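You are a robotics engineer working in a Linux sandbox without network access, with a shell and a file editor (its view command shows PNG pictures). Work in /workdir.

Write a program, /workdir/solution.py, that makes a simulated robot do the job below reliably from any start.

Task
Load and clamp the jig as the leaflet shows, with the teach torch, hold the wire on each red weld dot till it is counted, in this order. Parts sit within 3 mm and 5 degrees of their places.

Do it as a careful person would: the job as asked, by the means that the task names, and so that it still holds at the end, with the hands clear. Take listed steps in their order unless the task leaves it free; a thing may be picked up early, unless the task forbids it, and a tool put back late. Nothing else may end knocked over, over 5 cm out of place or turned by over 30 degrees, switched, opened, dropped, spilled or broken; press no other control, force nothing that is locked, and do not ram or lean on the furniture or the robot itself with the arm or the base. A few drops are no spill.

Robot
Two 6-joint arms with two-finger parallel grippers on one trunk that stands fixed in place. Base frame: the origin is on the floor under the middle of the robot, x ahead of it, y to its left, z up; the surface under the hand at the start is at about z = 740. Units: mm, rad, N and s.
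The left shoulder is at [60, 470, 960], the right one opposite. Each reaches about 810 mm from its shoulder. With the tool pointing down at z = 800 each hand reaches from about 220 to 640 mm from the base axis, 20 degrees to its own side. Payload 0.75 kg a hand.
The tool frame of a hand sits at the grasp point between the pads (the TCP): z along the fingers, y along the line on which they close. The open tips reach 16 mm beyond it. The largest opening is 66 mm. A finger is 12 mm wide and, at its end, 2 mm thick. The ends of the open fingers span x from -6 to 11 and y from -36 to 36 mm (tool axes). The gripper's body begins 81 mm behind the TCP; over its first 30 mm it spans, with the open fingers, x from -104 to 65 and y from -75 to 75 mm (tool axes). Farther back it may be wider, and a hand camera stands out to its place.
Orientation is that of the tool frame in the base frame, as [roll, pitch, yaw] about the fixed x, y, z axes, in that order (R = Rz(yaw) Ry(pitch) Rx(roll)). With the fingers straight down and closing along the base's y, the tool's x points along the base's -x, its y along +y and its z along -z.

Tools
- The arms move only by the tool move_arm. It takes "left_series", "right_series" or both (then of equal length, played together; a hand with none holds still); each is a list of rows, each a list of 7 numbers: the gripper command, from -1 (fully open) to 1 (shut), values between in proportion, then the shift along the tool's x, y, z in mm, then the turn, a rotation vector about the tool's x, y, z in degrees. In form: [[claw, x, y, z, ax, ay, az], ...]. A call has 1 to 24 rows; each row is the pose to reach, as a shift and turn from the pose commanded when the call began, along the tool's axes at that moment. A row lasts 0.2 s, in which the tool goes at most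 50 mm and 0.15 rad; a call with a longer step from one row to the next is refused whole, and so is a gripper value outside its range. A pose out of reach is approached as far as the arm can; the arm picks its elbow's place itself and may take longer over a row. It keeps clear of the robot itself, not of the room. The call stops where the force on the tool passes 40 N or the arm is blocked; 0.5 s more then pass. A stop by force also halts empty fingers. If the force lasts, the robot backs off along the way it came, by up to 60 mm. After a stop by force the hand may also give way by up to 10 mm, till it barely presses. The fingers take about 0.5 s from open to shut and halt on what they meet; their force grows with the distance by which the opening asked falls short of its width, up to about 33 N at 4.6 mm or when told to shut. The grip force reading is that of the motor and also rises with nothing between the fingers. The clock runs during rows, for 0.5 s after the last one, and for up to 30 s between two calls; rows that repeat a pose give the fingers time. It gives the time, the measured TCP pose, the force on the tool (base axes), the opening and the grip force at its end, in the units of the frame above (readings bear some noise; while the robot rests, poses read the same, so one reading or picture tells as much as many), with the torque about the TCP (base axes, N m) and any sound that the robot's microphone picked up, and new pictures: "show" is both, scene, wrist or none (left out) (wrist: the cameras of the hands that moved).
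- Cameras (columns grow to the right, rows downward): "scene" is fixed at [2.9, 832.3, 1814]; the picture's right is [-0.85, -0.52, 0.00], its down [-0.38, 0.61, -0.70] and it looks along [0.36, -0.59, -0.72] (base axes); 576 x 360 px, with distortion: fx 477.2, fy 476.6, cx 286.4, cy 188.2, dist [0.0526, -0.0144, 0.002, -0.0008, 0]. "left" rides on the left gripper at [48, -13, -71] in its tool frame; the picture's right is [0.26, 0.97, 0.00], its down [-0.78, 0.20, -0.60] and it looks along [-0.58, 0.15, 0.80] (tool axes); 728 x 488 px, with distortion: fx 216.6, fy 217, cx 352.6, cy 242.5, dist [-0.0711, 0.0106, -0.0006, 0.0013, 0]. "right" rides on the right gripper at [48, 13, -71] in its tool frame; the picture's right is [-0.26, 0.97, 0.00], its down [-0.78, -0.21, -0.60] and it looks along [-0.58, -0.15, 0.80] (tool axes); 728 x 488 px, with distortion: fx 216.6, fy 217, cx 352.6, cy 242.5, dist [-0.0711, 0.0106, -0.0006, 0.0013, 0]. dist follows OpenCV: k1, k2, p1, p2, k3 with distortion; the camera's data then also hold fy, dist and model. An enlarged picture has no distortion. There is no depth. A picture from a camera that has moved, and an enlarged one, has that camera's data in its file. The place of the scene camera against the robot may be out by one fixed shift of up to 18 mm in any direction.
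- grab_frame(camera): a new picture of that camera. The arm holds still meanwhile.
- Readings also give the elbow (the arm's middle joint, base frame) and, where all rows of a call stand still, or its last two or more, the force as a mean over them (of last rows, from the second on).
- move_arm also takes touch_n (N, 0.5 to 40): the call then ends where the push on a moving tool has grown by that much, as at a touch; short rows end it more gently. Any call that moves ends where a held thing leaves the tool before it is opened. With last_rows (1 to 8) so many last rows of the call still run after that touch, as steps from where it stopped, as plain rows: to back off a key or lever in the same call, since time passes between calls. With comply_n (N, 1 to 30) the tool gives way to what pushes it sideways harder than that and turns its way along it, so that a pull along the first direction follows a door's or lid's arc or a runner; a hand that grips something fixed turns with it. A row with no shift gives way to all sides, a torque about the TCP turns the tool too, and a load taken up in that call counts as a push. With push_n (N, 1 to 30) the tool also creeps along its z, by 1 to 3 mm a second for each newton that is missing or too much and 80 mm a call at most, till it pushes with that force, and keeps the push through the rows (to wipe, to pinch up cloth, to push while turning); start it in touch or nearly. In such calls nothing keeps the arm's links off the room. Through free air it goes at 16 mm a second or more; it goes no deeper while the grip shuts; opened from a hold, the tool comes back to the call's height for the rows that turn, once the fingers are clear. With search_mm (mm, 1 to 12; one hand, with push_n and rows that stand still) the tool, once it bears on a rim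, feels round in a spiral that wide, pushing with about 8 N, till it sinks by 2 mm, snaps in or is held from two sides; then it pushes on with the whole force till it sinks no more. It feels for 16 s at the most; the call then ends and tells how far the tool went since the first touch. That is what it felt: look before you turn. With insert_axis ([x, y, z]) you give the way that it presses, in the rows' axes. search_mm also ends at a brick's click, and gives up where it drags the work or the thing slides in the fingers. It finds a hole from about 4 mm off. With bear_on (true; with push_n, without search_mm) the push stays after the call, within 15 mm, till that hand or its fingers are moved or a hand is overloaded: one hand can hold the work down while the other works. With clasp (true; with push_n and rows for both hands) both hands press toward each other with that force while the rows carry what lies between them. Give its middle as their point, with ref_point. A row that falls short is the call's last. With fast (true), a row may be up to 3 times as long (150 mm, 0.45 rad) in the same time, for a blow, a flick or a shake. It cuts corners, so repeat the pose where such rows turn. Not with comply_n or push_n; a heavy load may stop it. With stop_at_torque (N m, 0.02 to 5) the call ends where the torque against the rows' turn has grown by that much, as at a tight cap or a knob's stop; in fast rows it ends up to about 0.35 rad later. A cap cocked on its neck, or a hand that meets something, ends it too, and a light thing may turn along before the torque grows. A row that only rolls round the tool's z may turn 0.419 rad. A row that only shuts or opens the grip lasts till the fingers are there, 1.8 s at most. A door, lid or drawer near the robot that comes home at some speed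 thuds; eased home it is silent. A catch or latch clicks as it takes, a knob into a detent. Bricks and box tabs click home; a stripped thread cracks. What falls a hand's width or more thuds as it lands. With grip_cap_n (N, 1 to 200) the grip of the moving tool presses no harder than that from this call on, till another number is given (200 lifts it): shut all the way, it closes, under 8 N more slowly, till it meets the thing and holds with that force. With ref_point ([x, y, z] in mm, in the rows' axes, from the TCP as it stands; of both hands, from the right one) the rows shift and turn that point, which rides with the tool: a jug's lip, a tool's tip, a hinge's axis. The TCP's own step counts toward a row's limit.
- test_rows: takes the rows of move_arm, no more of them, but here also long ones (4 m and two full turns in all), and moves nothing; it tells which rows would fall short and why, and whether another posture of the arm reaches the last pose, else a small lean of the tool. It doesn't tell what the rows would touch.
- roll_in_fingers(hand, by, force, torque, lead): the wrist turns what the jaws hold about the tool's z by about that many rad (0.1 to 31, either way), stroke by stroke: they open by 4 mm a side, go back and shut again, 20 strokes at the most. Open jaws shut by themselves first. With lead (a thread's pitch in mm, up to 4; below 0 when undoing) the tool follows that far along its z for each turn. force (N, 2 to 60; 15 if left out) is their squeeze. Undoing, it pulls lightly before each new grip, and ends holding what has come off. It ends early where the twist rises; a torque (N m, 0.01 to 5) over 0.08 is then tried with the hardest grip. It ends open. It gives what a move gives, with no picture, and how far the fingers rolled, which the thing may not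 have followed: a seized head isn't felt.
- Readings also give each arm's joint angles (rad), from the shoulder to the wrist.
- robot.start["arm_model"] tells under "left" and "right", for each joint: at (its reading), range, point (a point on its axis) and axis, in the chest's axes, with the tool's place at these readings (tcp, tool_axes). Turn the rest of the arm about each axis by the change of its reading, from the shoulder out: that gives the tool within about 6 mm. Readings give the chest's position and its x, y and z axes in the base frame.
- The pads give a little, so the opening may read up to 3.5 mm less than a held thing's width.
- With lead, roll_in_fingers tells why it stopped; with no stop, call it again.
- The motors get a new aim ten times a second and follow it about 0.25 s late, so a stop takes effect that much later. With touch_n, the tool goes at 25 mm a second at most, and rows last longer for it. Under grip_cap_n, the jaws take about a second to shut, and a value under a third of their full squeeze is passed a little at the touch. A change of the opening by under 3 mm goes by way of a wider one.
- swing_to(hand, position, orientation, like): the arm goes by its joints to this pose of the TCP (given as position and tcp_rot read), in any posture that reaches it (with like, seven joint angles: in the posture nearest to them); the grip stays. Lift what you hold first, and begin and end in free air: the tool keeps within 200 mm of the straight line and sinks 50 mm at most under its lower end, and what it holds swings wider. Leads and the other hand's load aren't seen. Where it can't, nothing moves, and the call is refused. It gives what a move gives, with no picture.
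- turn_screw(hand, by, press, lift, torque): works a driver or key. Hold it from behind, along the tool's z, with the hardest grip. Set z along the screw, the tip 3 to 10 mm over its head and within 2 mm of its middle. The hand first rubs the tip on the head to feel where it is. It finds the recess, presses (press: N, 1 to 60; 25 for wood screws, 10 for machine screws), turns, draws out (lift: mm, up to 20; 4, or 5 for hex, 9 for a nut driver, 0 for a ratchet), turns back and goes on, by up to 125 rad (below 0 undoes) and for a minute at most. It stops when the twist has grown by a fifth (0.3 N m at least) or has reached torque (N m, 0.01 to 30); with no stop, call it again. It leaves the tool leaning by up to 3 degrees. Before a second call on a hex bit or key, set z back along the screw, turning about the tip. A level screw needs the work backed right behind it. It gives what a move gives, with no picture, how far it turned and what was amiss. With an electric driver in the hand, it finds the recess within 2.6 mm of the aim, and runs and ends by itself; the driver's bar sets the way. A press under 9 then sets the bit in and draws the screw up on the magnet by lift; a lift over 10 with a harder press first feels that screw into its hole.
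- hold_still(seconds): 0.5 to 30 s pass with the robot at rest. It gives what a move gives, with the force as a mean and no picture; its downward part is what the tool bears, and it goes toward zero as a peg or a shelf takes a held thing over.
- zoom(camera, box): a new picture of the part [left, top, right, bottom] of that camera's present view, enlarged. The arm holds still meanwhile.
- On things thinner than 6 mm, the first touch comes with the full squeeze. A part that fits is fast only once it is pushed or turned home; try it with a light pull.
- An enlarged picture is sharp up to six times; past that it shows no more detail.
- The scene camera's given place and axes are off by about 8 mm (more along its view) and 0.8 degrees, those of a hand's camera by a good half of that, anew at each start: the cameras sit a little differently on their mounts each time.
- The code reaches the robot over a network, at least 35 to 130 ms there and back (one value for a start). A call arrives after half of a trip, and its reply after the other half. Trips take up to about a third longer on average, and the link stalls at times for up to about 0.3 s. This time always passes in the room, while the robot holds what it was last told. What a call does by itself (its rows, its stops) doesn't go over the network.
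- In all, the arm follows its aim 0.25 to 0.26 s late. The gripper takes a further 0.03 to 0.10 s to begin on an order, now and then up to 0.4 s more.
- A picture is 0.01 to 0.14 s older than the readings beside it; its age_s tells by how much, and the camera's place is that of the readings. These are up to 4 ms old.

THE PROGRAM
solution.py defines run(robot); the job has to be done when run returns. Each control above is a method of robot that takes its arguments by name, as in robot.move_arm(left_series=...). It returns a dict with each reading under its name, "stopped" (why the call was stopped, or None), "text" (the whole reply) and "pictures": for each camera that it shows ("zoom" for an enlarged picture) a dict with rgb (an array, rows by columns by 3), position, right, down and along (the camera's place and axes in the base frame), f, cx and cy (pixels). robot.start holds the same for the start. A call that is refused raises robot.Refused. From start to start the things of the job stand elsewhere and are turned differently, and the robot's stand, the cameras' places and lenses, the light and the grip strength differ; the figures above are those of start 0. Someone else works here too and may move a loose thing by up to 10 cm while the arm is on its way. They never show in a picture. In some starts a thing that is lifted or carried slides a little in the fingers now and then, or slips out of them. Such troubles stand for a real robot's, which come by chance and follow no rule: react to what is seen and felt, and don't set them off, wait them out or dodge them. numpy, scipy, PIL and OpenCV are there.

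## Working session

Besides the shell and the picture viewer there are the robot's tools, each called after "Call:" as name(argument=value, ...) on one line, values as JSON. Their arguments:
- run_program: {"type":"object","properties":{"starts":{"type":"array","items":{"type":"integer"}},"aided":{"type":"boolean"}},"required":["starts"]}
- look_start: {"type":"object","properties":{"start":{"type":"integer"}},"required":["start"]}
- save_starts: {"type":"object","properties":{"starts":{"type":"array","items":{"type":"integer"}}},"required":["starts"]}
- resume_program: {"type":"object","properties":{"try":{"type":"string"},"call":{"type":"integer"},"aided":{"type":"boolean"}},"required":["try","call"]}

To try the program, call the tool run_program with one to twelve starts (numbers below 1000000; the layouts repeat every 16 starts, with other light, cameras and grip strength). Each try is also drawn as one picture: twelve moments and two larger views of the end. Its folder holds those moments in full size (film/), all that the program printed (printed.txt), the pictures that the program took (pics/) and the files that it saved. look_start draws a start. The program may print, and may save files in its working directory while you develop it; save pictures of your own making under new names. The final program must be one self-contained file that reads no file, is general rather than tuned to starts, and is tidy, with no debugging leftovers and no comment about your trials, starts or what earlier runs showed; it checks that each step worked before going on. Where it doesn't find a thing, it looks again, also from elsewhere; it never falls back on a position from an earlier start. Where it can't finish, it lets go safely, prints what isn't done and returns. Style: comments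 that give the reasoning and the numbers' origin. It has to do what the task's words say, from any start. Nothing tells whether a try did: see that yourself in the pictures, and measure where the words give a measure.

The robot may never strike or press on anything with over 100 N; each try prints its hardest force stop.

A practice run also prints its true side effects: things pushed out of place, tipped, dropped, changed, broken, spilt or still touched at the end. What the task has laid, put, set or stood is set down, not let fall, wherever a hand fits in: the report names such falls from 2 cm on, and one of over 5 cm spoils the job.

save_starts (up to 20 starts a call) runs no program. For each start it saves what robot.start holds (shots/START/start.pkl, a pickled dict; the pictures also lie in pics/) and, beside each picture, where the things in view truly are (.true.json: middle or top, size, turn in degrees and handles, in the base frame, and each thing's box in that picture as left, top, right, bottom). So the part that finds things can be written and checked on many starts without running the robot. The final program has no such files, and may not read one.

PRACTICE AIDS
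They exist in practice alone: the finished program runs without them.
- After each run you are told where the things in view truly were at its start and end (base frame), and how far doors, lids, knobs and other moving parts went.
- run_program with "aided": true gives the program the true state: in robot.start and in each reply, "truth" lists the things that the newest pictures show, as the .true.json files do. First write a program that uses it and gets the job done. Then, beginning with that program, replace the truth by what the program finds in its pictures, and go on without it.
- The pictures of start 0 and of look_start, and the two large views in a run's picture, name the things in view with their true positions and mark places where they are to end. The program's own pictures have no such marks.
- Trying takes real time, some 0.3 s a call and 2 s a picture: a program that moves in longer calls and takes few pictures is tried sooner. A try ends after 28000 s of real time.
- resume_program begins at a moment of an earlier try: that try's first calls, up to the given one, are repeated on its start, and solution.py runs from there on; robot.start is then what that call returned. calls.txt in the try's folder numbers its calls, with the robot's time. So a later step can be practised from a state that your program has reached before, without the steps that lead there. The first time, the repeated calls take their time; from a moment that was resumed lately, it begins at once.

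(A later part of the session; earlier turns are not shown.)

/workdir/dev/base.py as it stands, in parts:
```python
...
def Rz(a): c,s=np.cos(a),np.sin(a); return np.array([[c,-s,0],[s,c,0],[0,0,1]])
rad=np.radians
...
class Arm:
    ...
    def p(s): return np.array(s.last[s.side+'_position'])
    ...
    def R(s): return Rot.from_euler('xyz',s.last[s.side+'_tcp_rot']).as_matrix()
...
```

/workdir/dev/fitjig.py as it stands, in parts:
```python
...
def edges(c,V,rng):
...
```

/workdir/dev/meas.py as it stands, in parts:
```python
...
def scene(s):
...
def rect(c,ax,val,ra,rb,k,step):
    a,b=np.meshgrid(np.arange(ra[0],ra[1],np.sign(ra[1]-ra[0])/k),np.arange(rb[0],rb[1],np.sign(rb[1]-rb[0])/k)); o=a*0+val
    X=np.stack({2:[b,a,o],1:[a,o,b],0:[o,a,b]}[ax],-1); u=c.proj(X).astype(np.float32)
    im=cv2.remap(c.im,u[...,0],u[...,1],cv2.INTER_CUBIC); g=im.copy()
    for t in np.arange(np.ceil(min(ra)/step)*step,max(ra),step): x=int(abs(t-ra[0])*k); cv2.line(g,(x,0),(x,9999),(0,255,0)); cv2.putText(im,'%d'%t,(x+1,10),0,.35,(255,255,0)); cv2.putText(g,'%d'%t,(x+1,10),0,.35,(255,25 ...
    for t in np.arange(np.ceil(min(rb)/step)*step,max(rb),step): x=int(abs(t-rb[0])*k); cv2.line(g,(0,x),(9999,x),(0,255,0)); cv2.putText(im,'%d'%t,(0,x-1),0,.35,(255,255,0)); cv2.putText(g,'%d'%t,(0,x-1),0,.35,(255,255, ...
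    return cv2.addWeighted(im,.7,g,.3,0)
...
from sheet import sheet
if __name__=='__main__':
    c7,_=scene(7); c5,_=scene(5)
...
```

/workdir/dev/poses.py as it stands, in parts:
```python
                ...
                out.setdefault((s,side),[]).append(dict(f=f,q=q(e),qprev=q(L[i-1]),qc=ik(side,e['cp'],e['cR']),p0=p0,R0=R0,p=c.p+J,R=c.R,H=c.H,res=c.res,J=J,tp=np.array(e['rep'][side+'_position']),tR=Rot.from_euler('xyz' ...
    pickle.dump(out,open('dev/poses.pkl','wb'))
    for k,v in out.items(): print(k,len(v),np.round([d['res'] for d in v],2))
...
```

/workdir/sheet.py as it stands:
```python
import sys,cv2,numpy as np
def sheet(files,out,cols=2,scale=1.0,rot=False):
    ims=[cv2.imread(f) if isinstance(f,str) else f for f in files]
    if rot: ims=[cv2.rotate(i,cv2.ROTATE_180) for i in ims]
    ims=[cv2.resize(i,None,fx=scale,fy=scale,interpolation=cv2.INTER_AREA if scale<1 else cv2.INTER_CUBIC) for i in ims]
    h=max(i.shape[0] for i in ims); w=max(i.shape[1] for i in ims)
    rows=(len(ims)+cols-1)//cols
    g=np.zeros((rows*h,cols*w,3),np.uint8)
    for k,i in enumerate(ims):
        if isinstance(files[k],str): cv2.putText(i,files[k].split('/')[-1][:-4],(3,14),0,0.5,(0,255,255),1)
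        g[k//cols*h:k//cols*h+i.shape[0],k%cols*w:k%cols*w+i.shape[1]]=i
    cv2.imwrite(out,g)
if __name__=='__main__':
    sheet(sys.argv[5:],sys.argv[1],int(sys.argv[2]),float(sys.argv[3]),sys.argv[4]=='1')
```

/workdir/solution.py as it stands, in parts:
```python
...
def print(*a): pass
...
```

View /workdir/v/a.png

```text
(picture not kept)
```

```bash
cd /workdir
cat > /tmp/a.py <<'E'
import sys; sys.path.insert(0,'dev')
from meas import *
ims=[]
def toolcam(s,side):
    d=pickle.load(open(f'shots/{s}/start.pkl','rb')); c=Cam(f'shots/{s}/pics/000_{side}.png'); R=Rot.from_euler('xyz',d[side+'_tcp_rot']).as_matrix()
    c.p=R.T@(c.p-d[side+'_position']); c.R=R.T@c.R; return c
for s in range(0,16,3): c=toolcam(s,'left'); print(c.p.round(1),c.R[:,2].round(3),c.K[0].round(1),c.K[1,2],c.D[:2],toolcam(s,'right').p.round(1))
for y in (33,-33):
    ims.append(np.mean([rect(toolcam(s,side),1,y*g,(-45,45),(-70,30),4.5,10) for s in range(16) for side,g in(('left',1),('right',-1))],0).astype(np.uint8))
# the left hand seen from the right one
L=pickle.load(open('runs/005_start27/log.pkl','rb')); Z=[e for e in L if 'zoom' in e]
for f,e,ax in(('020',Z[-3]['at'],1),('022',L[-3]['rep'],0)):
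    c=Cam(f'runs/005_start27/pics/{f}_zoom.png'); R=Rot.from_euler('xyz',e['left_tcp_rot']).as_matrix(); c.p=R.T@(c.p-e['left_position']); c.R=R.T@c.R
    c.im=(255*(c.im/255)**.5).astype(np.uint8); ims.append(rect(c,ax,0,(-130,110),(-240,30),1.68,20))
sheet(ims,'v/a.png',4)
c2,J=scene(2); c7,J7=scene(7); c9,J9=scene(9)
t=Cam('runs/005_start27/pics/011_zoom.png'); t.p=t.p+[0,0,-2]; t.R=Rot.from_rotvec(rad([-.5,-1.2,1.2])).as_matrix()@t.R
def side(c,P,k=5.5):
    import copy; c=copy.copy(c); d=np.array(P)-c.p; A=Rz(np.arctan2(d[1],d[0])); c.p=A.T@(c.p-[P[0],P[1],740]); c.R=A.T@c.R; print('elev',np.degrees(np.arctan2(c.p[2]-20,-c.p[0])),c.p)
    return rect(c,0,0,(-25,25),(75,-15),k,10)
def flat(c,P,yaw,z,ra,rb,k):
    import copy; c=copy.copy(c); A=Rz(rad(yaw)); c.p=A.T@(c.p-[P[0],P[1],0]); c.R=A.T@c.R; return rect(c,2,z,ra,rb,k,10)
ims=[side(t,[391,-527,760]),side(c7[4],[345-480,-67-60,760]),side(c7[5],[685-480,-157-60,760]),flat(c7[-1],[301-480,87-60],87,765,(25,-25),(50,-50),5),flat(c9[1],[319-480,-128+140],95,765,(40,-40),(140,-140),1.75)]
sheet(ims,'v/b.png',5)
E
python3 /tmp/a.py
```

```text
[ 48.2 -12.7 -72. ] [-0.578  0.153  0.801] [216.6   0.  352.6] 242.5 [-0.071  0.011] [ 47.6  13.  -71.4]
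[ 48.  -12.4 -71.8] [-0.577  0.152  0.803] [216.6   0.  352.6] 242.5 [-0.071  0.011] [ 48.1  13.3 -71.2]
[ 48.  -12.5 -72. ] [-0.579  0.152  0.801] [216.6   0.  352.6] 242.5 [-0.071  0.011] [ 48.2  13.3 -71.5]
[ 47.6 -12.6 -72.1] [-0.577  0.152  0.802] [216.6   0.  352.6] 242.5 [-0.071  0.011] [ 47.5  12.2 -71.4]
[ 47.9 -13.2 -72.1] [-0.576  0.154  0.803] [216.6   0.  352.6] 242.5 [-0.071  0.011] [ 48.   12.  -71.4]
[ 48.  -12.4 -71.8] [-0.577  0.152  0.802] [216.6   0.  352.6] 242.5 [-0.071  0.011] [ 47.9  13.3 -71.2]
elev 44.824383356331104 [-160.783   -0.     179.8  ]
elev 45.65026745954799 [-622.006   -0.     656.287]
elev 46.67582442686058 [-600.114   -0.     656.287]
```

View /workdir/v/a.png

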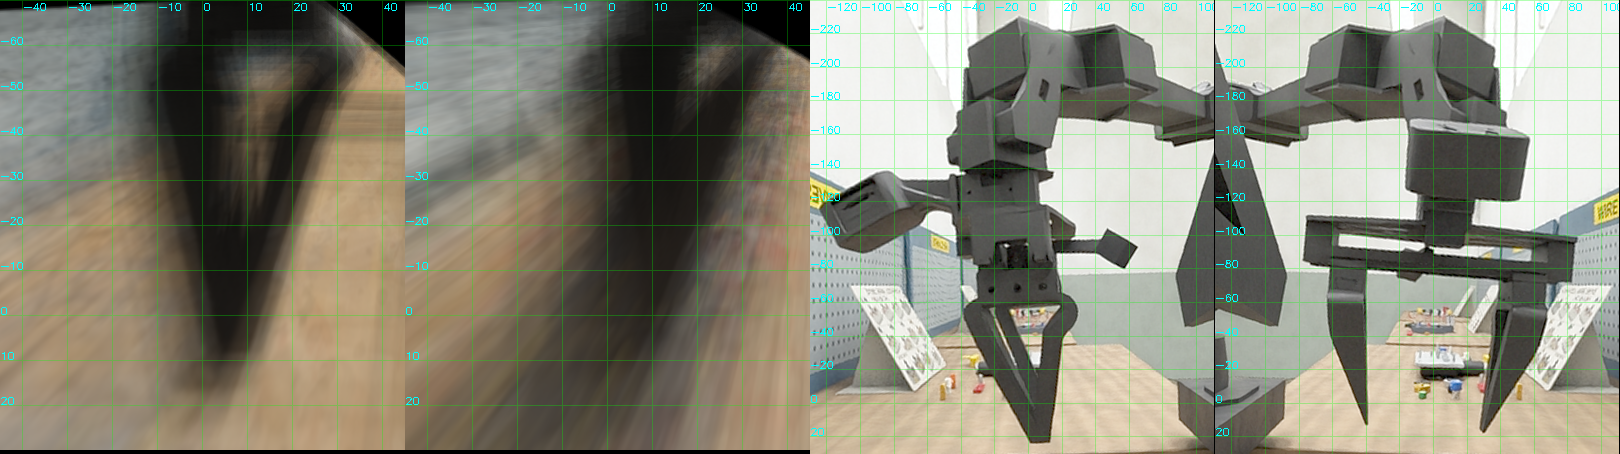

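View /workdir/v/b.png

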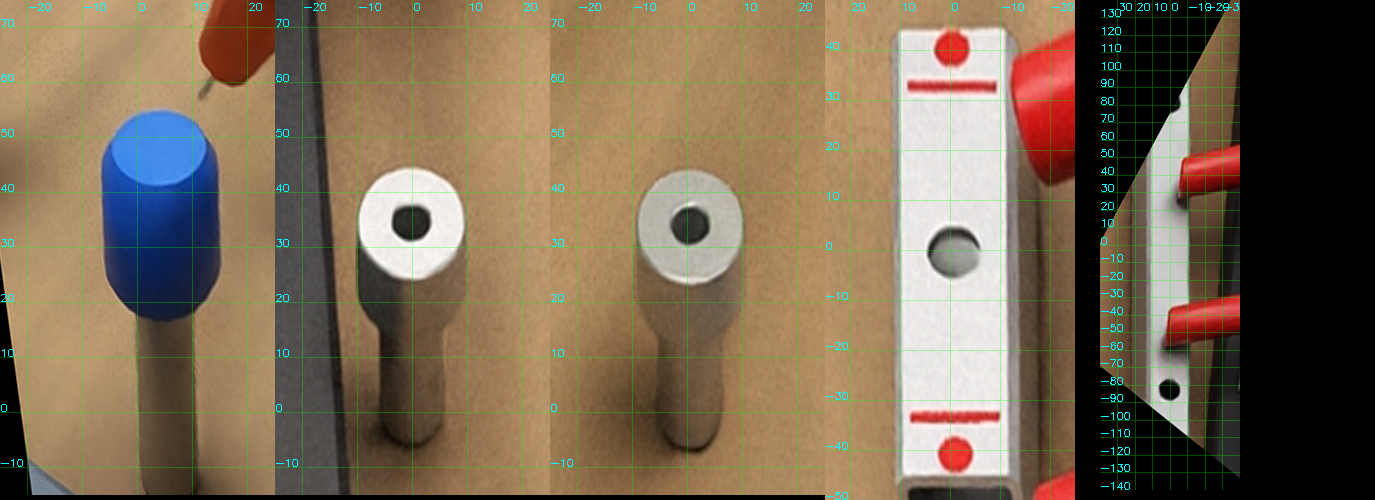

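```bash
cd /workdir
cat > /tmp/a.py <<'E'
import sys; sys.path.insert(0,'dev')
from meas import *
fs=sorted(glob.glob('runs/005_start1/pics/*left.png'))
ims=[]
for f in [fs[0],fs[2],fs[4],'runs/005_start1/pics/000_right.png']:
    im=cv2.imread(f); im=(255*(im/255)**.5).astype(np.uint8)[120:400,140:560]; im=cv2.resize(im,None,fx=1.75,fy=1.75,interpolation=cv2.INTER_CUBIC); ims.append(im)
sheet(ims,'v/a.png',2)
E
python3 /tmp/a.py
```

```text
(no output)
```

View /workdir/v/a.png

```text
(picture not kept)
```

```bash
cd /workdir; mkdir -p src; cat > src/p1_geometry.py <<'E'
"""Load and clamp the weld jig, then teach its four weld dots with the torch.

The leaflet's order is: two rails, three cross tubes (marked ones at the ends, marks up),
three pins, four bushes, four clamps. The teach unit adds: wire on the dot, nozzle down, 1 s.

The arms' readings are degrees off, but the fits are half a millimetre. So all work is done in
the jig's frame: each hand picture is matched to a model of the jig, which calibrates the arm
as it goes, and each part is measured before it is gripped and again in the fingers.

Units are mm and degrees (joint angles: rad). A pose is a 4 x 4 matrix. The jig's frame has its
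origin on the floor under the middle of the plate, x away from the robot, y along the rails.
"""
import copy
import itertools

import cv2
import numpy as np
from scipy.optimize import least_squares
from scipy.spatial import ConvexHull
from scipy.spatial.transform import Rotation


# ------------------------------------------------------------------ poses and solids

def shift(x=0.0, y=0.0, z=0.0):
    T = np.eye(4)
    T[:3, 3] = x, y, z
    return T


def turn(axis, degrees):
    i, j = {'x': (1, 2), 'y': (2, 0), 'z': (0, 1)}[axis]
    T = np.eye(4)
    T[i, i] = T[j, j] = np.cos(np.radians(degrees))
    T[j, i] = np.sin(np.radians(degrees))
    T[i, j] = -T[j, i]
    return T


def inverse(T):
    out = np.eye(4)
    out[:3, :3] = T[:3, :3].T
    out[:3, 3] = -T[:3, 3] @ T[:3, :3]
    return out


def carry(T, points):
    return np.asarray(points, float) @ T[:3, :3].T + T[:3, 3]


def to_pose(step):
    """The pose of six numbers: a shift, then a rotation vector."""
    T = shift(*step[:3])
    T[:3, :3] = cv2.Rodrigues(np.radians(np.array(step[3:], float)))[0]
    return T


def to_step(T):
    return np.r_[T[:3, 3], Rotation.from_matrix(T[:3, :3]).as_rotvec(degrees=True)]


def length(v):
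    return np.linalg.norm(v, axis=-1)


def unit(v):
    return v / (length(v)[..., None] + 1e-12)


def heading(v):
    return np.degrees(np.arctan2(v[1], v[0]))


# A tone weighs red, green and blue so that a material stands above what is around it.
# Bare metal mirrors its surroundings and has no tone: any change of colour may be its edge.
METAL = (0, 0, 0)
BRASS = (0.6, 0.6, -1.2)
DARK = (-0.8, -0.5, -0.2)
BLUE = (-0.8, -0.3, 1.1)
RED = (0.9, -1.3, 0.3)
SLATE = (-1.0, -0.2, 0.7)


class Solid:
    """A convex body: an obstacle, a thing that hides others and, given a tone, an outline.

    An outline is an array of samples along edges, each of five vectors: the point, the edge's
    direction, the normals of the two faces that meet there, and the tone.
    """

    def __init__(self, corners, tone=None, spacing=4.0):
        self.corners = np.array(corners, float)
        hull = ConvexHull(self.corners)
        self.planes = np.unique(hull.equations.round(5) + 0.0, axis=0)
        self.centre = (self.corners.min(0) + self.corners.max(0)) / 2
        self.radius = length(self.corners - self.centre).max()
        samples = []
        for i, k in itertools.product(range(len(hull.simplices) if tone else 0), range(3)):
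            j = hull.neighbors[i, k]
            one, other = hull.equations[[i, j], :3]
            if i < j and one @ other < 0.9999:
                a, b = self.corners[np.delete(hull.simplices[i], k)]
                n = max(1, round(length(b - a) / spacing))
                samples += [(a + (b - a) * (s + 0.5) / n, unit(b - a), one, other, tone)
                            for s in range(n)]
        self.outline = np.array(samples, float).reshape(-1, 5, 3)

    def moved(self, T):
        new = copy.copy(self)
        new.corners, new.centre = carry(T, self.corners), carry(T, self.centre)
        new.planes = self.planes @ inverse(T)
        new.outline = carry_outline(T, self.outline)
        return new

    def distance(self, points):
        """Signed; too small beside corners, which errs on the safe side."""
        return (points @ self.planes[:, :3].T + self.planes[:, 3]).max(-1)

    def hides(self, points, eye):
        """Which points lie behind the body. It is shrunk a little so as not to hide itself."""
        rays, hidden = points - eye, np.zeros(len(points), bool)
        offset = self.centre - eye
        near = offset @ offset - (rays @ offset) ** 2 / (rays ** 2).sum(1) < self.radius ** 2
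        rate = rays[near] @ self.planes[:, :3].T + 1e-9
        cross = -(self.planes @ np.r_[eye, 1] + 0.25) / rate
        hidden[near] = (np.where(rate < 0, cross, 0).max(1, initial=0)
                        < np.where(rate > 0, cross, 1).min(1, initial=1))
        return hidden


def carry_outline(T, outline):
    out = outline.copy()
    out[:, :4] = outline[:, :4] @ T[:3, :3].T
    out[:, 0] += T[:3, 3]
    return out


def outline_of(solids, *rings):
    return np.concatenate([s.outline for s in solids] + list(rings))


def box(xs, ys, zs, tone=None, spacing=4.0):
    return Solid(list(itertools.product(xs, ys, zs)), tone, spacing)


def circle(n):
    angles = np.arange(n) * 2 * np.pi / n
    return np.c_[np.cos(angles), np.sin(angles), np.zeros(n)]


def turned(profile, tone=None):
    """A body of revolution about z, from (radius, z) pairs."""
    return Solid(np.concatenate([circle(20) * r + (0, 0, z) for r, z in profile]), tone, 2.5)


def ring(centre, radius, tone):
    """The outline of a hole or dot in a level face. Both normals point up and a hair outward."""
    out = circle(16)
    up = out * 0.01 + (0, 0, 1)
    return np.stack([out * radius + centre, np.cross((0, 0, 1), out), up, up, out * 0 + tone], 1)
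E
cat > src/p3_vision.py <<'E'


# ------------------------------------------------------------------ pictures

def sample(image, pixels):
    pixels = pixels.astype(np.float32)
    return cv2.remap(image, pixels[..., 0], pixels[..., 1], cv2.INTER_LINEAR,
                     borderMode=cv2.BORDER_REPLICATE)


class View:
    """A picture, its camera's pose, and the solids of the hand that stand in its way."""

    def __init__(self, picture):
        self.rgb = np.asarray(picture['rgb'], np.float32)
        self.size = np.array(self.rgb.shape[1::-1])
        self.focal = np.array([picture['f'], picture.get('fy', picture['f'])])
        self.middle = np.array([picture['cx'], picture['cy']])
        self.dist = np.array(picture.get('dist', np.zeros(5)), float)
        self.pose = shift(*picture['position'])
        axes = np.array([picture['right'], picture['down'], picture['along']]).T
        self.pose[:3, :3] = Rotation.from_matrix(axes).as_matrix()
        self.hand = []

    @property
    def eye(self):
        return self.pose[:3, 3]

    def project(self, points):
        seen = carry(inverse(self.pose), points)
        x, y = (np.clip(seen[..., k] / np.maximum(seen[..., 2], 1e-3), -9, 9) for k in (0, 1))
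        k1, k2, p1, p2, k3 = self.dist
        r2 = x * x + y * y
        gain = 1 + r2 * (k1 + r2 * (k2 + r2 * k3))
        bent = np.stack([x * gain + 2 * p1 * x * y + p2 * (r2 + 2 * x * x),
                         y * gain + 2 * p2 * x * y + p1 * (r2 + 2 * y * y)], -1)
        return bent * self.focal + self.middle

    def rays(self, pixels):
        flat = ((np.array(pixels, float) - self.middle) / self.focal).reshape(-1, 1, 2)
        flat = cv2.undistortPointsIter(flat, np.eye(3), self.dist, None, None, (3, 40, 1e-7))
        return unit(np.c_[flat[:, 0], np.ones(len(flat))]) @ self.pose[:3, :3].T

    def on_level(self, pixels, z):
        rays = self.rays(pixels)
        return self.eye + rays * ((z - self.eye[2]) / np.minimum(rays[:, 2], -1e-3))[:, None]

    def shows(self, points, solids):
        pixels = self.project(points)
        shown = ((pixels > 3) & (pixels < self.size - 4)).all(1)
        for solid in self.hand + solids:
            shown[shown] = ~solid.hides(points[shown], self.eye)
        return shown

    def contour(self, outline, solids):
        """The samples that this camera sees as a silhouette or as a ring, about 2 px apart."""
        sight = unit(self.eye - outline[:, 0])
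        one, other = (outline[:, 2] * sight).sum(1), (outline[:, 3] * sight).sum(1)
        outline = outline[(one * other < 0) | ((one == other) & (one > 0.15))]
        outline = outline[self.shows(outline[:, 0], solids)]
        cells = (self.project(outline[:, 0]) / 2).astype(int)
        return outline[np.unique(cells, axis=0, return_index=True)[1]]

    def linearise(self, contour, about):
        """Pixels, outward normals, and how the pixels move with a step of the frame `about`."""
        points = contour[:, 0]
        pixels = self.project(points)
        slope = np.stack([self.project(points + e * 0.01) - pixels for e in np.eye(3)], -1) * 100
        normals = unit(np.einsum('nij,nj->ni', slope, contour[:, 1]))[:, ::-1] * (1, -1)
        outward = np.einsum('nij,nj->ni', slope, contour[:, 2] + contour[:, 3])
        flat = (contour[:, 2] == contour[:, 3]).all(1)
        outward[flat] = np.einsum('nij,nj->ni', slope, np.cross(contour[:, 1], contour[:, 2]))[flat]
        normals *= np.sign((normals * outward).sum(1))[:, None]
        axes, arms = about[:3, :3].T, points - about[:3, 3]
        motion = [arms * 0 + a for a in axes] + [np.radians(np.cross(a, arms)) for a in axes]
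        return pixels, normals, slope @ np.stack(motion, -1)


def edge_strength(fall, tones):
    """How strongly a fall of colour, from inside to outside, speaks for an edge of these tones."""
    return np.where(tones.any(-1), np.maximum((fall * tones).sum(-1), 0), length(fall) * 0.7)


def search(view, contour, about, spread):
    """The step of `about` that lays a contour best on edges: a grid over 3 sigma of `spread`."""
    contour = contour[::1 + len(contour) // 160]
    pixels, normals, motion = view.linearise(contour, about)
    root = np.linalg.cholesky(spread)
    _, sizes, ways = np.linalg.svd((motion @ root).reshape(-1, 6) / np.sqrt(len(contour)),
                                   full_matrices=False)
    pitch = 1.2
    while np.prod(2 * np.round(3 * sizes / pitch) + 1) > 6000:
        pitch *= 1.15
    counts = np.round(3 * sizes / pitch).astype(int)
    grid = np.array(list(itertools.product(*[np.arange(-n, n + 1) * 3 / max(n, 1) for n in counts])))
    steps = grid @ ways @ root.T
    places = pixels + (steps @ motion.reshape(-1, 6).T).reshape(len(steps), -1, 2)
    smooth, half = cv2.GaussianBlur(view.rgb, (0, 0), 0.6 * pitch), normals * pitch
    strength = edge_strength(sample(smooth, places - half) - sample(smooth, places + half),
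                             contour[:, 4].astype(np.float32))
    # Saturating, so that many faint edges count for more than a few glaring ones.
    score = (strength / (strength + 25)).mean(1) * (1 - 0.012 * (grid ** 2).sum(1))
    return steps[score.argmax()], score.max(), pitch


class Match:
    """A fitted step, what the picture says of it, and the share of the contour found on edges."""

    def __init__(self, step=np.zeros(6), information=np.zeros((6, 6)), count=0, share=0.0):
        self.step, self.information, self.count, self.share = step, information, count, share


def match(view, outline, own, others, about, spread):
    """Fit an outline to the picture by a step of the frame `about`, of covariance `spread`.

    The solids `own` move with the outline, `others` stay; both may hide parts of it.
    """
    def contour_at(step):
        T = about @ to_pose(step) @ inverse(about)
        seen = view.contour(carry_outline(T, outline), [s.moved(T) for s in own] + others)
        return carry_outline(inverse(T), seen)

    contour = contour_at(np.zeros(6))
    if len(contour) < 10:
        return Match()
    step, _, pitch = search(view, contour, about, spread)
    prior = np.linalg.inv(spread)
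    for k, reach in enumerate([2 + 1.5 * pitch, 2 + pitch, 3, 2.5, 2, 2, 2]):
        if k in (0, 3):
            contour = contour_at(step)
            if len(contour) < 10:
                return Match()
        frame = about @ to_pose(step)
        pixels, normals, motion = view.linearise(carry_outline(frame @ inverse(about), contour), frame)
        across = np.arange(-reach - 1, reach + 1.01, 0.25)
        colours = sample(view.rgb, pixels[:, None] + across[:, None] * normals[:, None])
        strength, across = edge_strength(colours[:, :-6] - colours[:, 6:], contour[:, 4:]), across[3:-3]
        peak = (strength[:, 1:-1] >= strength[:, :-2]) & (strength[:, 1:-1] > strength[:, 2:])
        strength, across = strength[:, 1:-1], across[1:-1]
        best = (strength * peak * np.exp(-(across / reach) ** 2)).argmax(1)
        top = (strength * peak)[np.arange(len(best)), best]
        crest = np.maximum(strength - 0.75 * top[:, None], 1e-9) * (abs(across - across[best, None]) < 1.1)
        miss = crest @ across / crest.sum(1)
        # Grain is about 4 grey levels; a clear edge is good to 0.6 px; far misses are other things.
        weight = top ** 2 / (top ** 2 + 12 ** 2) / (1 + (miss / (0.3 * reach)) ** 2) ** 2 / 0.6 ** 2
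        slope = np.einsum('ni,nij->nj', normals, motion)
        information = slope.T * weight @ slope
        change = np.linalg.solve(information + prior, slope.T * weight @ miss - prior @ step)
        step = to_step(to_pose(step) @ to_pose(change))
    found = (top > 8) & (abs(miss) < 0.9)
    return Match(step, information, found.sum(), found.mean())


def blobs(mask, least):
    _, _, stats, centres = cv2.connectedComponentsWithStats(mask.astype(np.uint8))
    return centres[1:][stats[1:, cv2.CC_STAT_AREA] >= least]


def brass_blobs(view):
    """Brass lacks blue far more than the bench's wood does, and has more green than the red grips."""
    red, green, blue = np.moveaxis(view.rgb, 2, 0)
    return blobs(((green - blue) / (green + blue + 20) > 0.27) & (green > 0.55 * red), 5)
E
cat > dev/fitfinger.py <<'E'
import sys,glob,pickle,json
exec(open('/workdir/src/p1_geometry.py').read()); exec(open('/workdir/src/p3_vision.py').read())
np.set_printoptions(suppress=True,linewidth=200,precision=2)
def load(f):
    d=json.load(open(f[:-4]+'.json')); d['rgb']=cv2.imread(f)[...,::-1]; return View(d)
def tool(rep,side):
    T=shift(*rep[side+'_position']); T[:3,:3]=Rotation.from_euler('xyz',rep[side+'_tcp_rot']).as_matrix(); return T
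g0=np.array([16,1.5,10,2.2,0.0, -10,20,13,0.5])
def verts(g,op,s):
    zt,xa,xb,t0,y0,xc,xd,t1,y1=g
    return np.array([(x,s*(op/2+y),zt) for x in(xa,xb) for y in(y0,t0)]+[(x,s*(op/2+y),-25) for x in(xc,xd) for y in(y1,t1)])
def fo(g,op):
    S=[Solid(verts(g,op,s),DARK,1.5) for s in(-1,1)]; o=outline_of(S); return S,o[o[:,0,2]>-20]
if __name__=='__main__':
    cams={}
    for s in range(16):
        d=pickle.load(open(f'shots/{s}/start.pkl','rb'))
        for side in('left','right'):
            fs=[(f'shots/{s}/pics/000_{side}.png',66)]
            if s in(1,2,3) and side=='left': fs+=list(zip(sorted(glob.glob(f'runs/005_start{s}/pics/*left.png'))[1:4],(50,33,19.9)))
            if s in(7,9,5,2): fs+=[(f,66) for f in sorted(glob.glob(f'runs/006_start{s}/pics/*{side}.png'))[1:3]]
            vs=[(load(f),op) for f,op in fs]; M=inverse(tool(d,side))@vs[0][0].pose
            cams[s,side]=[M,vs,np.zeros(6)]
    for side in('left','right'):
        Ms=[c[0] for k,c in cams.items() if k[1]==side]; M=Ms[0]@to_pose(np.mean([to_step(inverse(Ms[0])@m) for m in Ms],0)); print(side,to_step(M))
        for k,c in cams.items():
            if k[1]==side: c[0]=M
    sig=np.array([3,3,3,.4,.4,.4]); g=g0.copy()
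    for it in range(5):
        rows=[]
        for k,c in cams.items():
            v,op=c[1][0]; v.pose=c[0]; S,o=fo(g,op); m=match(v,o,S,[],c[0],np.diag(sig**2)); c[2]=to_step(inverse(to_pose(m.step))); c.append(m.share)
        N=len(cams); H=np.diag(np.r_[np.ones(9)/5**2,np.tile(1/sig**2,N)]); b=-H@np.r_[g-g0,np.concatenate([c[2] for c in cams.values()])]
        for i,(k,c) in enumerate(cams.items()):
            for v,op in c[1]:
                v.pose=c[0]@to_pose(c[2]); S,o=fo(g,op); ct=v.contour(o,S); u,n,mo=v.linearise(ct,v.pose)
                ac=np.arange(-8,8.1,.25); col=sample(v.rgb,u[:,None]+ac[:,None]*n[:,None]); st=edge_strength(col[:,:-6]-col[:,6:],ct[:,4:]); miss=ac[3:-3][st.argmax(1)]; w=(st.max(1)>30)/(1+(miss/(3/(it+1)))**2)**2/1.5**2
                A=np.zeros((len(u),9+6*N)); A[:,9+6*i:15+6*i]=-np.einsum('ni,nij->nj',n,mo)
                for r,p in enumerate(ct[:,0]):
                    s=np.sign(p[1]); V=verts(g,op,s); D=length(V-p); E=D[:,None]+D-length(V[:,None]-V); a,bb=np.unravel_index(E.argmin(),E.shape); t=D[a]/(D[a]+D[bb])
                    P=np.array([(lambda W:W[a]*(1-t)+W[bb]*t)(verts(g+e*.01,op,s)) for e in np.eye(9)]); A[r,:9]=(v.project(P)-u[r])@n[r]*100
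                H+=A.T*w@A; b+=A.T*w@miss
        x=np.linalg.solve(H,b); g=g+x[:9]; print(g,np.mean([c[-1] for c in cams.values()]))
        for i,c in enumerate(cams.values()): c[2]=c[2]+x[9+6*i:15+6*i]
    D=np.array([c[2] for c in cams.values()]); print(D.std(0),D[::2].mean(0),D[1::2].mean(0),abs(D).max(0),np.array([c[-1] for c in cams.values()]))
E
time python3 dev/fitfinger.py
```

```text
left [ 47.97 -12.63 -71.94 -31.15 -24.01  72.42]
right [ 47.8   12.92 -71.37 -25.7  -33.37 100.76]
[ 16.75  -1.34   8.49   1.84   0.03 -14.9   17.48  17.9    3.05] 0.7857819207658736
[ 16.75  -1.47   8.47   1.83   0.07 -15.77  17.05  19.32   3.82] 0.9536086309523809
[ 16.8   -1.5    8.46   1.82   0.08 -15.91  16.97  19.57   3.93] 0.9605532786885246
[ 16.81  -1.5    8.45   1.84   0.08 -15.96  16.96  19.62   3.97] 0.9602886634602357
[ 16.81  -1.5    8.44   1.84   0.08 -15.95  16.95  19.63   3.96] 0.9608009585422029
[2.78 2.56 4.42 0.14 0.12 0.28] [ 0.42 -0.61  0.74  0.05  0.07 -0.05] [ 0.8   0.35 -1.06 -0.02  0.02  0.16] [5.5  4.66 9.64 0.39 0.32 0.68] [0.99 0.91 0.95 0.94 0.97 0.96 0.94 0.93 0.96 0.93 0.97 0.93 0.98 0.99 0.94 0.95 0.97 0.97 0.98 0.94 0.97 0.93 0.97 0.98 0.97 0.98 0.98 0.98 0.95 0.99 0.98 0.96]
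real	0m15.107s
user	0m27.507s
sys	0m1.135s
```

```bash
cd /workdir
cat > dev/fitbench.py <<'E'
from fitfinger import *
P=pickle.load(open('dev/poses.pkl','rb'))
STOPS=[(0,70.6,1,110,22),(0,44.4,-1,82,16),(1,130.6,1,57.5,18),(1,130.6,1,31,12),(1,104.4,-1,31,12),(1,13.1,1,31,12)]
g0=np.array([122,175, 9.2,4.6,14,6, -155,155,-255,-225,780, 45,0,6.3,5.5, 84,114,18,759, 110,163,6.])
def model(g):
    px,py,th,top,h,h0,rx0,rx1,ry0,ry1,rz,pitch,hx,hr,pr,c0,c1,cy,cz,bx,by,br=g
    Vs=[(list(itertools.product((-px,px),(-py,py),(740,756))),DARK,8)]
    for ax,f,sg,c,l in STOPS:
        v=np.array([[f+sg*a,c+e*l/2,756+z] for a,z in [(0,0),(0,h0),(th-top,h),(th,h),(th,0)] for e in (-1,1)])
        if ax: v=v[:,[1,0,2]]
        Vs+=[(v*(a,b,1),BRASS,5) for a in(-1,1) for b in(-1,1)]
    Vs+=[(list(itertools.product((rx0,rx1),(ry0,ry1),(740,rz))),SLATE,8)]
    Vs+=[(list(itertools.product((a*c0,a*c1),(b*42-cy,b*42+cy),(756,cz))),(.5,.5,.5),5) for a in(-1,1) for b in(-1,1)]
    rings=[ring((hx+k*pitch,(ry0+ry1)/2,rz),hr,DARK) for k in range(-3,4)]+[ring((0,k*117.5,756),pr,DARK) for k in(-1,0,1)]+[ring((a*bx,b*by,757),br,(.5,.5,.5)) for a in(-1,1) for b in(-1,1)]
    return [(np.array(v,float),t,s) for v,t,s in Vs],np.concatenate(rings)
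extra=[box((a*88,a*116),(b*42-11,b*42+11),(759,840)) for a in(-1,1) for b in(-1,1)]+[box((a*110,a*165),(b*42-9,b*42+9),(768,793)) for a in(-1,1) for b in(-1,1)]
gf=np.array([16.81,-1.5,8.44,1.84,0.08,-15.95,16.95,19.63,3.96])
views=[]
for k,ds in P.items():
    M=None
    for d in ds:
        v=load(d['f']); T=shift(*d['tp']); T[:3,:3]=d['tR']; M0=inverse(T)@v.pose; d['M0']=M0; d['T']=T
        if M is None:
            v.pose=M0; S,o=fo(gf,66); m=match(v,o,S,[],M0,np.diag(np.array([3,3,4.5,.4,.4,.4])**2)); M=M0@inverse(to_pose(m.step))
        v.pose=shift(*(d['p']-d['J'])); v.pose[:3,:3]=d['R']; d['M']=M
        v.hand=[Solid([(x,s*(33+y),z) for z,xs,ys in((18,(-3,10),(-1,3)),(-50,(-27,33),(3,27)),(-80,(-27,30),(3,27))) for x in xs for y in ys]).moved(v.pose@inverse(M)) for s in(-1,1)]
        v.d=d; views.append(v)
g=g0.copy()
for it,reach in enumerate((7,6,4,3,2.5,2,2)):
    Vs,rings=model(g); S=[Solid(*v) for v in Vs]; o=outline_of(S,rings); dP=np.zeros((len(o),3,len(g))); idx=[]
    for si,s in enumerate(S):
        V=s.corners
        for p in s.outline[:,0]:
            D=length(V-p); E=D[:,None]+D-length(V[:,None]-V); a,b=np.unravel_index(E.argmin(),E.shape); idx.append((si,a,b,D[a]/(D[a]+D[b])))
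    for j in range(len(g)):
        W,r2=model(g+np.eye(len(g))[j]); dP[:,:,j]=np.r_[[W[si][0][a]*(1-t)+W[si][0][b]*t for si,a,b,t in idx],r2[:,0]]-o[:,0]
    o=np.concatenate([o,np.arange(len(o))[:,None,None]*np.ones((1,1,3))],1)
    H=np.eye(len(g))*.01; B=np.zeros(len(g)); keep=[]
    for v in views:
        ct=v.contour(o,S+extra); u,n,mo=v.linearise(ct,v.pose); rc=np.where((ct[:,4]==BRASS).all(1),2,reach)
        ac=np.arange(-reach-1,reach+1.1,.25); col=sample(v.rgb,u[:,None]+ac[:,None]*n[:,None]); st=edge_strength(col[:,:-6]-col[:,6:],ct[:,4:5])*(abs(ac[3:-3])<=rc[:,None]); miss=ac[3:-3][st.argmax(1)]; w=(st.max(1)>12)/(1+(miss/(.35*rc))**2)**2/(.3*rc)**2
        A=-np.einsum('ni,nij->nj',n,mo); G=np.einsum('ni,nij->nj',-A[:,:3]@v.pose[:3,:3].T,dP[ct[:,5,0].astype(int)])
        Hc=A.T*w@A; Hi=np.linalg.inv(Hc+np.eye(6)*.01); C=G.T*w@A; bc=A.T*w@miss; H+=G.T*w@G-C@Hi@C.T; B+=G.T*w@miss-C@Hi@bc; keep.append((Hi,C,bc)); v.d['H']=Hc
    x=np.linalg.solve(H,B); g=g+x
    for v,(Hi,C,bc) in zip(views,keep): v.pose=v.pose@to_pose(Hi@(bc-C.T@x)); v.d['C']=v.pose
    print(g)
pickle.dump(P,open('dev/poses2.pkl','wb'))
ims=[]
for v in (views[5],views[50]):
    im=np.ascontiguousarray(v.rgb[...,::-1].astype(np.uint8))
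    for u in v.project(v.contour(o,S+extra)[:,0]): im[int(u[1]+.5),int(u[0]+.5)]=(0,255,0)
    ims.append(im)
cv2.imwrite('v/a.png',np.hstack(ims))
E
time python3 dev/fitbench.py
```

```text
[ 121.27  174.17    8.95    4.67   13.32    5.8  -157.48  147.13 -253.39 -220.42  779.33   44.12   -0.8    10.57    4.95   83.91  111.78   17.38  761.04  108.41  162.08    5.94]
[ 121.14  174.04    8.89    4.71   13.25    5.69 -161.11  143.94 -252.65 -217.79  779.29   44.24   -0.3    11.48    4.91   83.86  111.4    17.29  761.53  107.91  161.8     6.34]
[ 121.12  174.03    8.86    4.73   13.31    5.64 -163.18  143.59 -252.34 -217.14  779.22   44.35   -0.44   11.55    4.92   83.94  111.3    17.27  761.76  107.84  161.78    6.42]
[ 121.12  174.03    8.85    4.74   13.38    5.63 -163.61  143.63 -252.24 -217.03  779.14   44.46   -0.74   11.41    4.93   84.08  111.25   17.26  761.97  107.83  161.77    6.44]
[ 121.12  174.05    8.84    4.74   13.45    5.62 -163.82  143.69 -252.21 -217.01  779.11   44.54   -1.01   11.25    4.94   84.27  111.23   17.26  762.1   107.84  161.78    6.45]
[ 121.12  174.05    8.83    4.73   13.5     5.6  -163.93  143.77 -252.2  -217.01  779.09   44.59   -1.18   11.15    4.95   84.48  111.2    17.26  762.14  107.84  161.78    6.46]
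[ 121.12  174.05    8.82    4.72   13.53    5.59 -163.98  143.84 -252.19 -217.02  779.07   44.63   -1.36   11.03    4.95   84.68  111.19   17.28  762.11  107.84  161.78    6.46]
real	0m7.123s
user	0m7.681s
sys	0m0.439s
```

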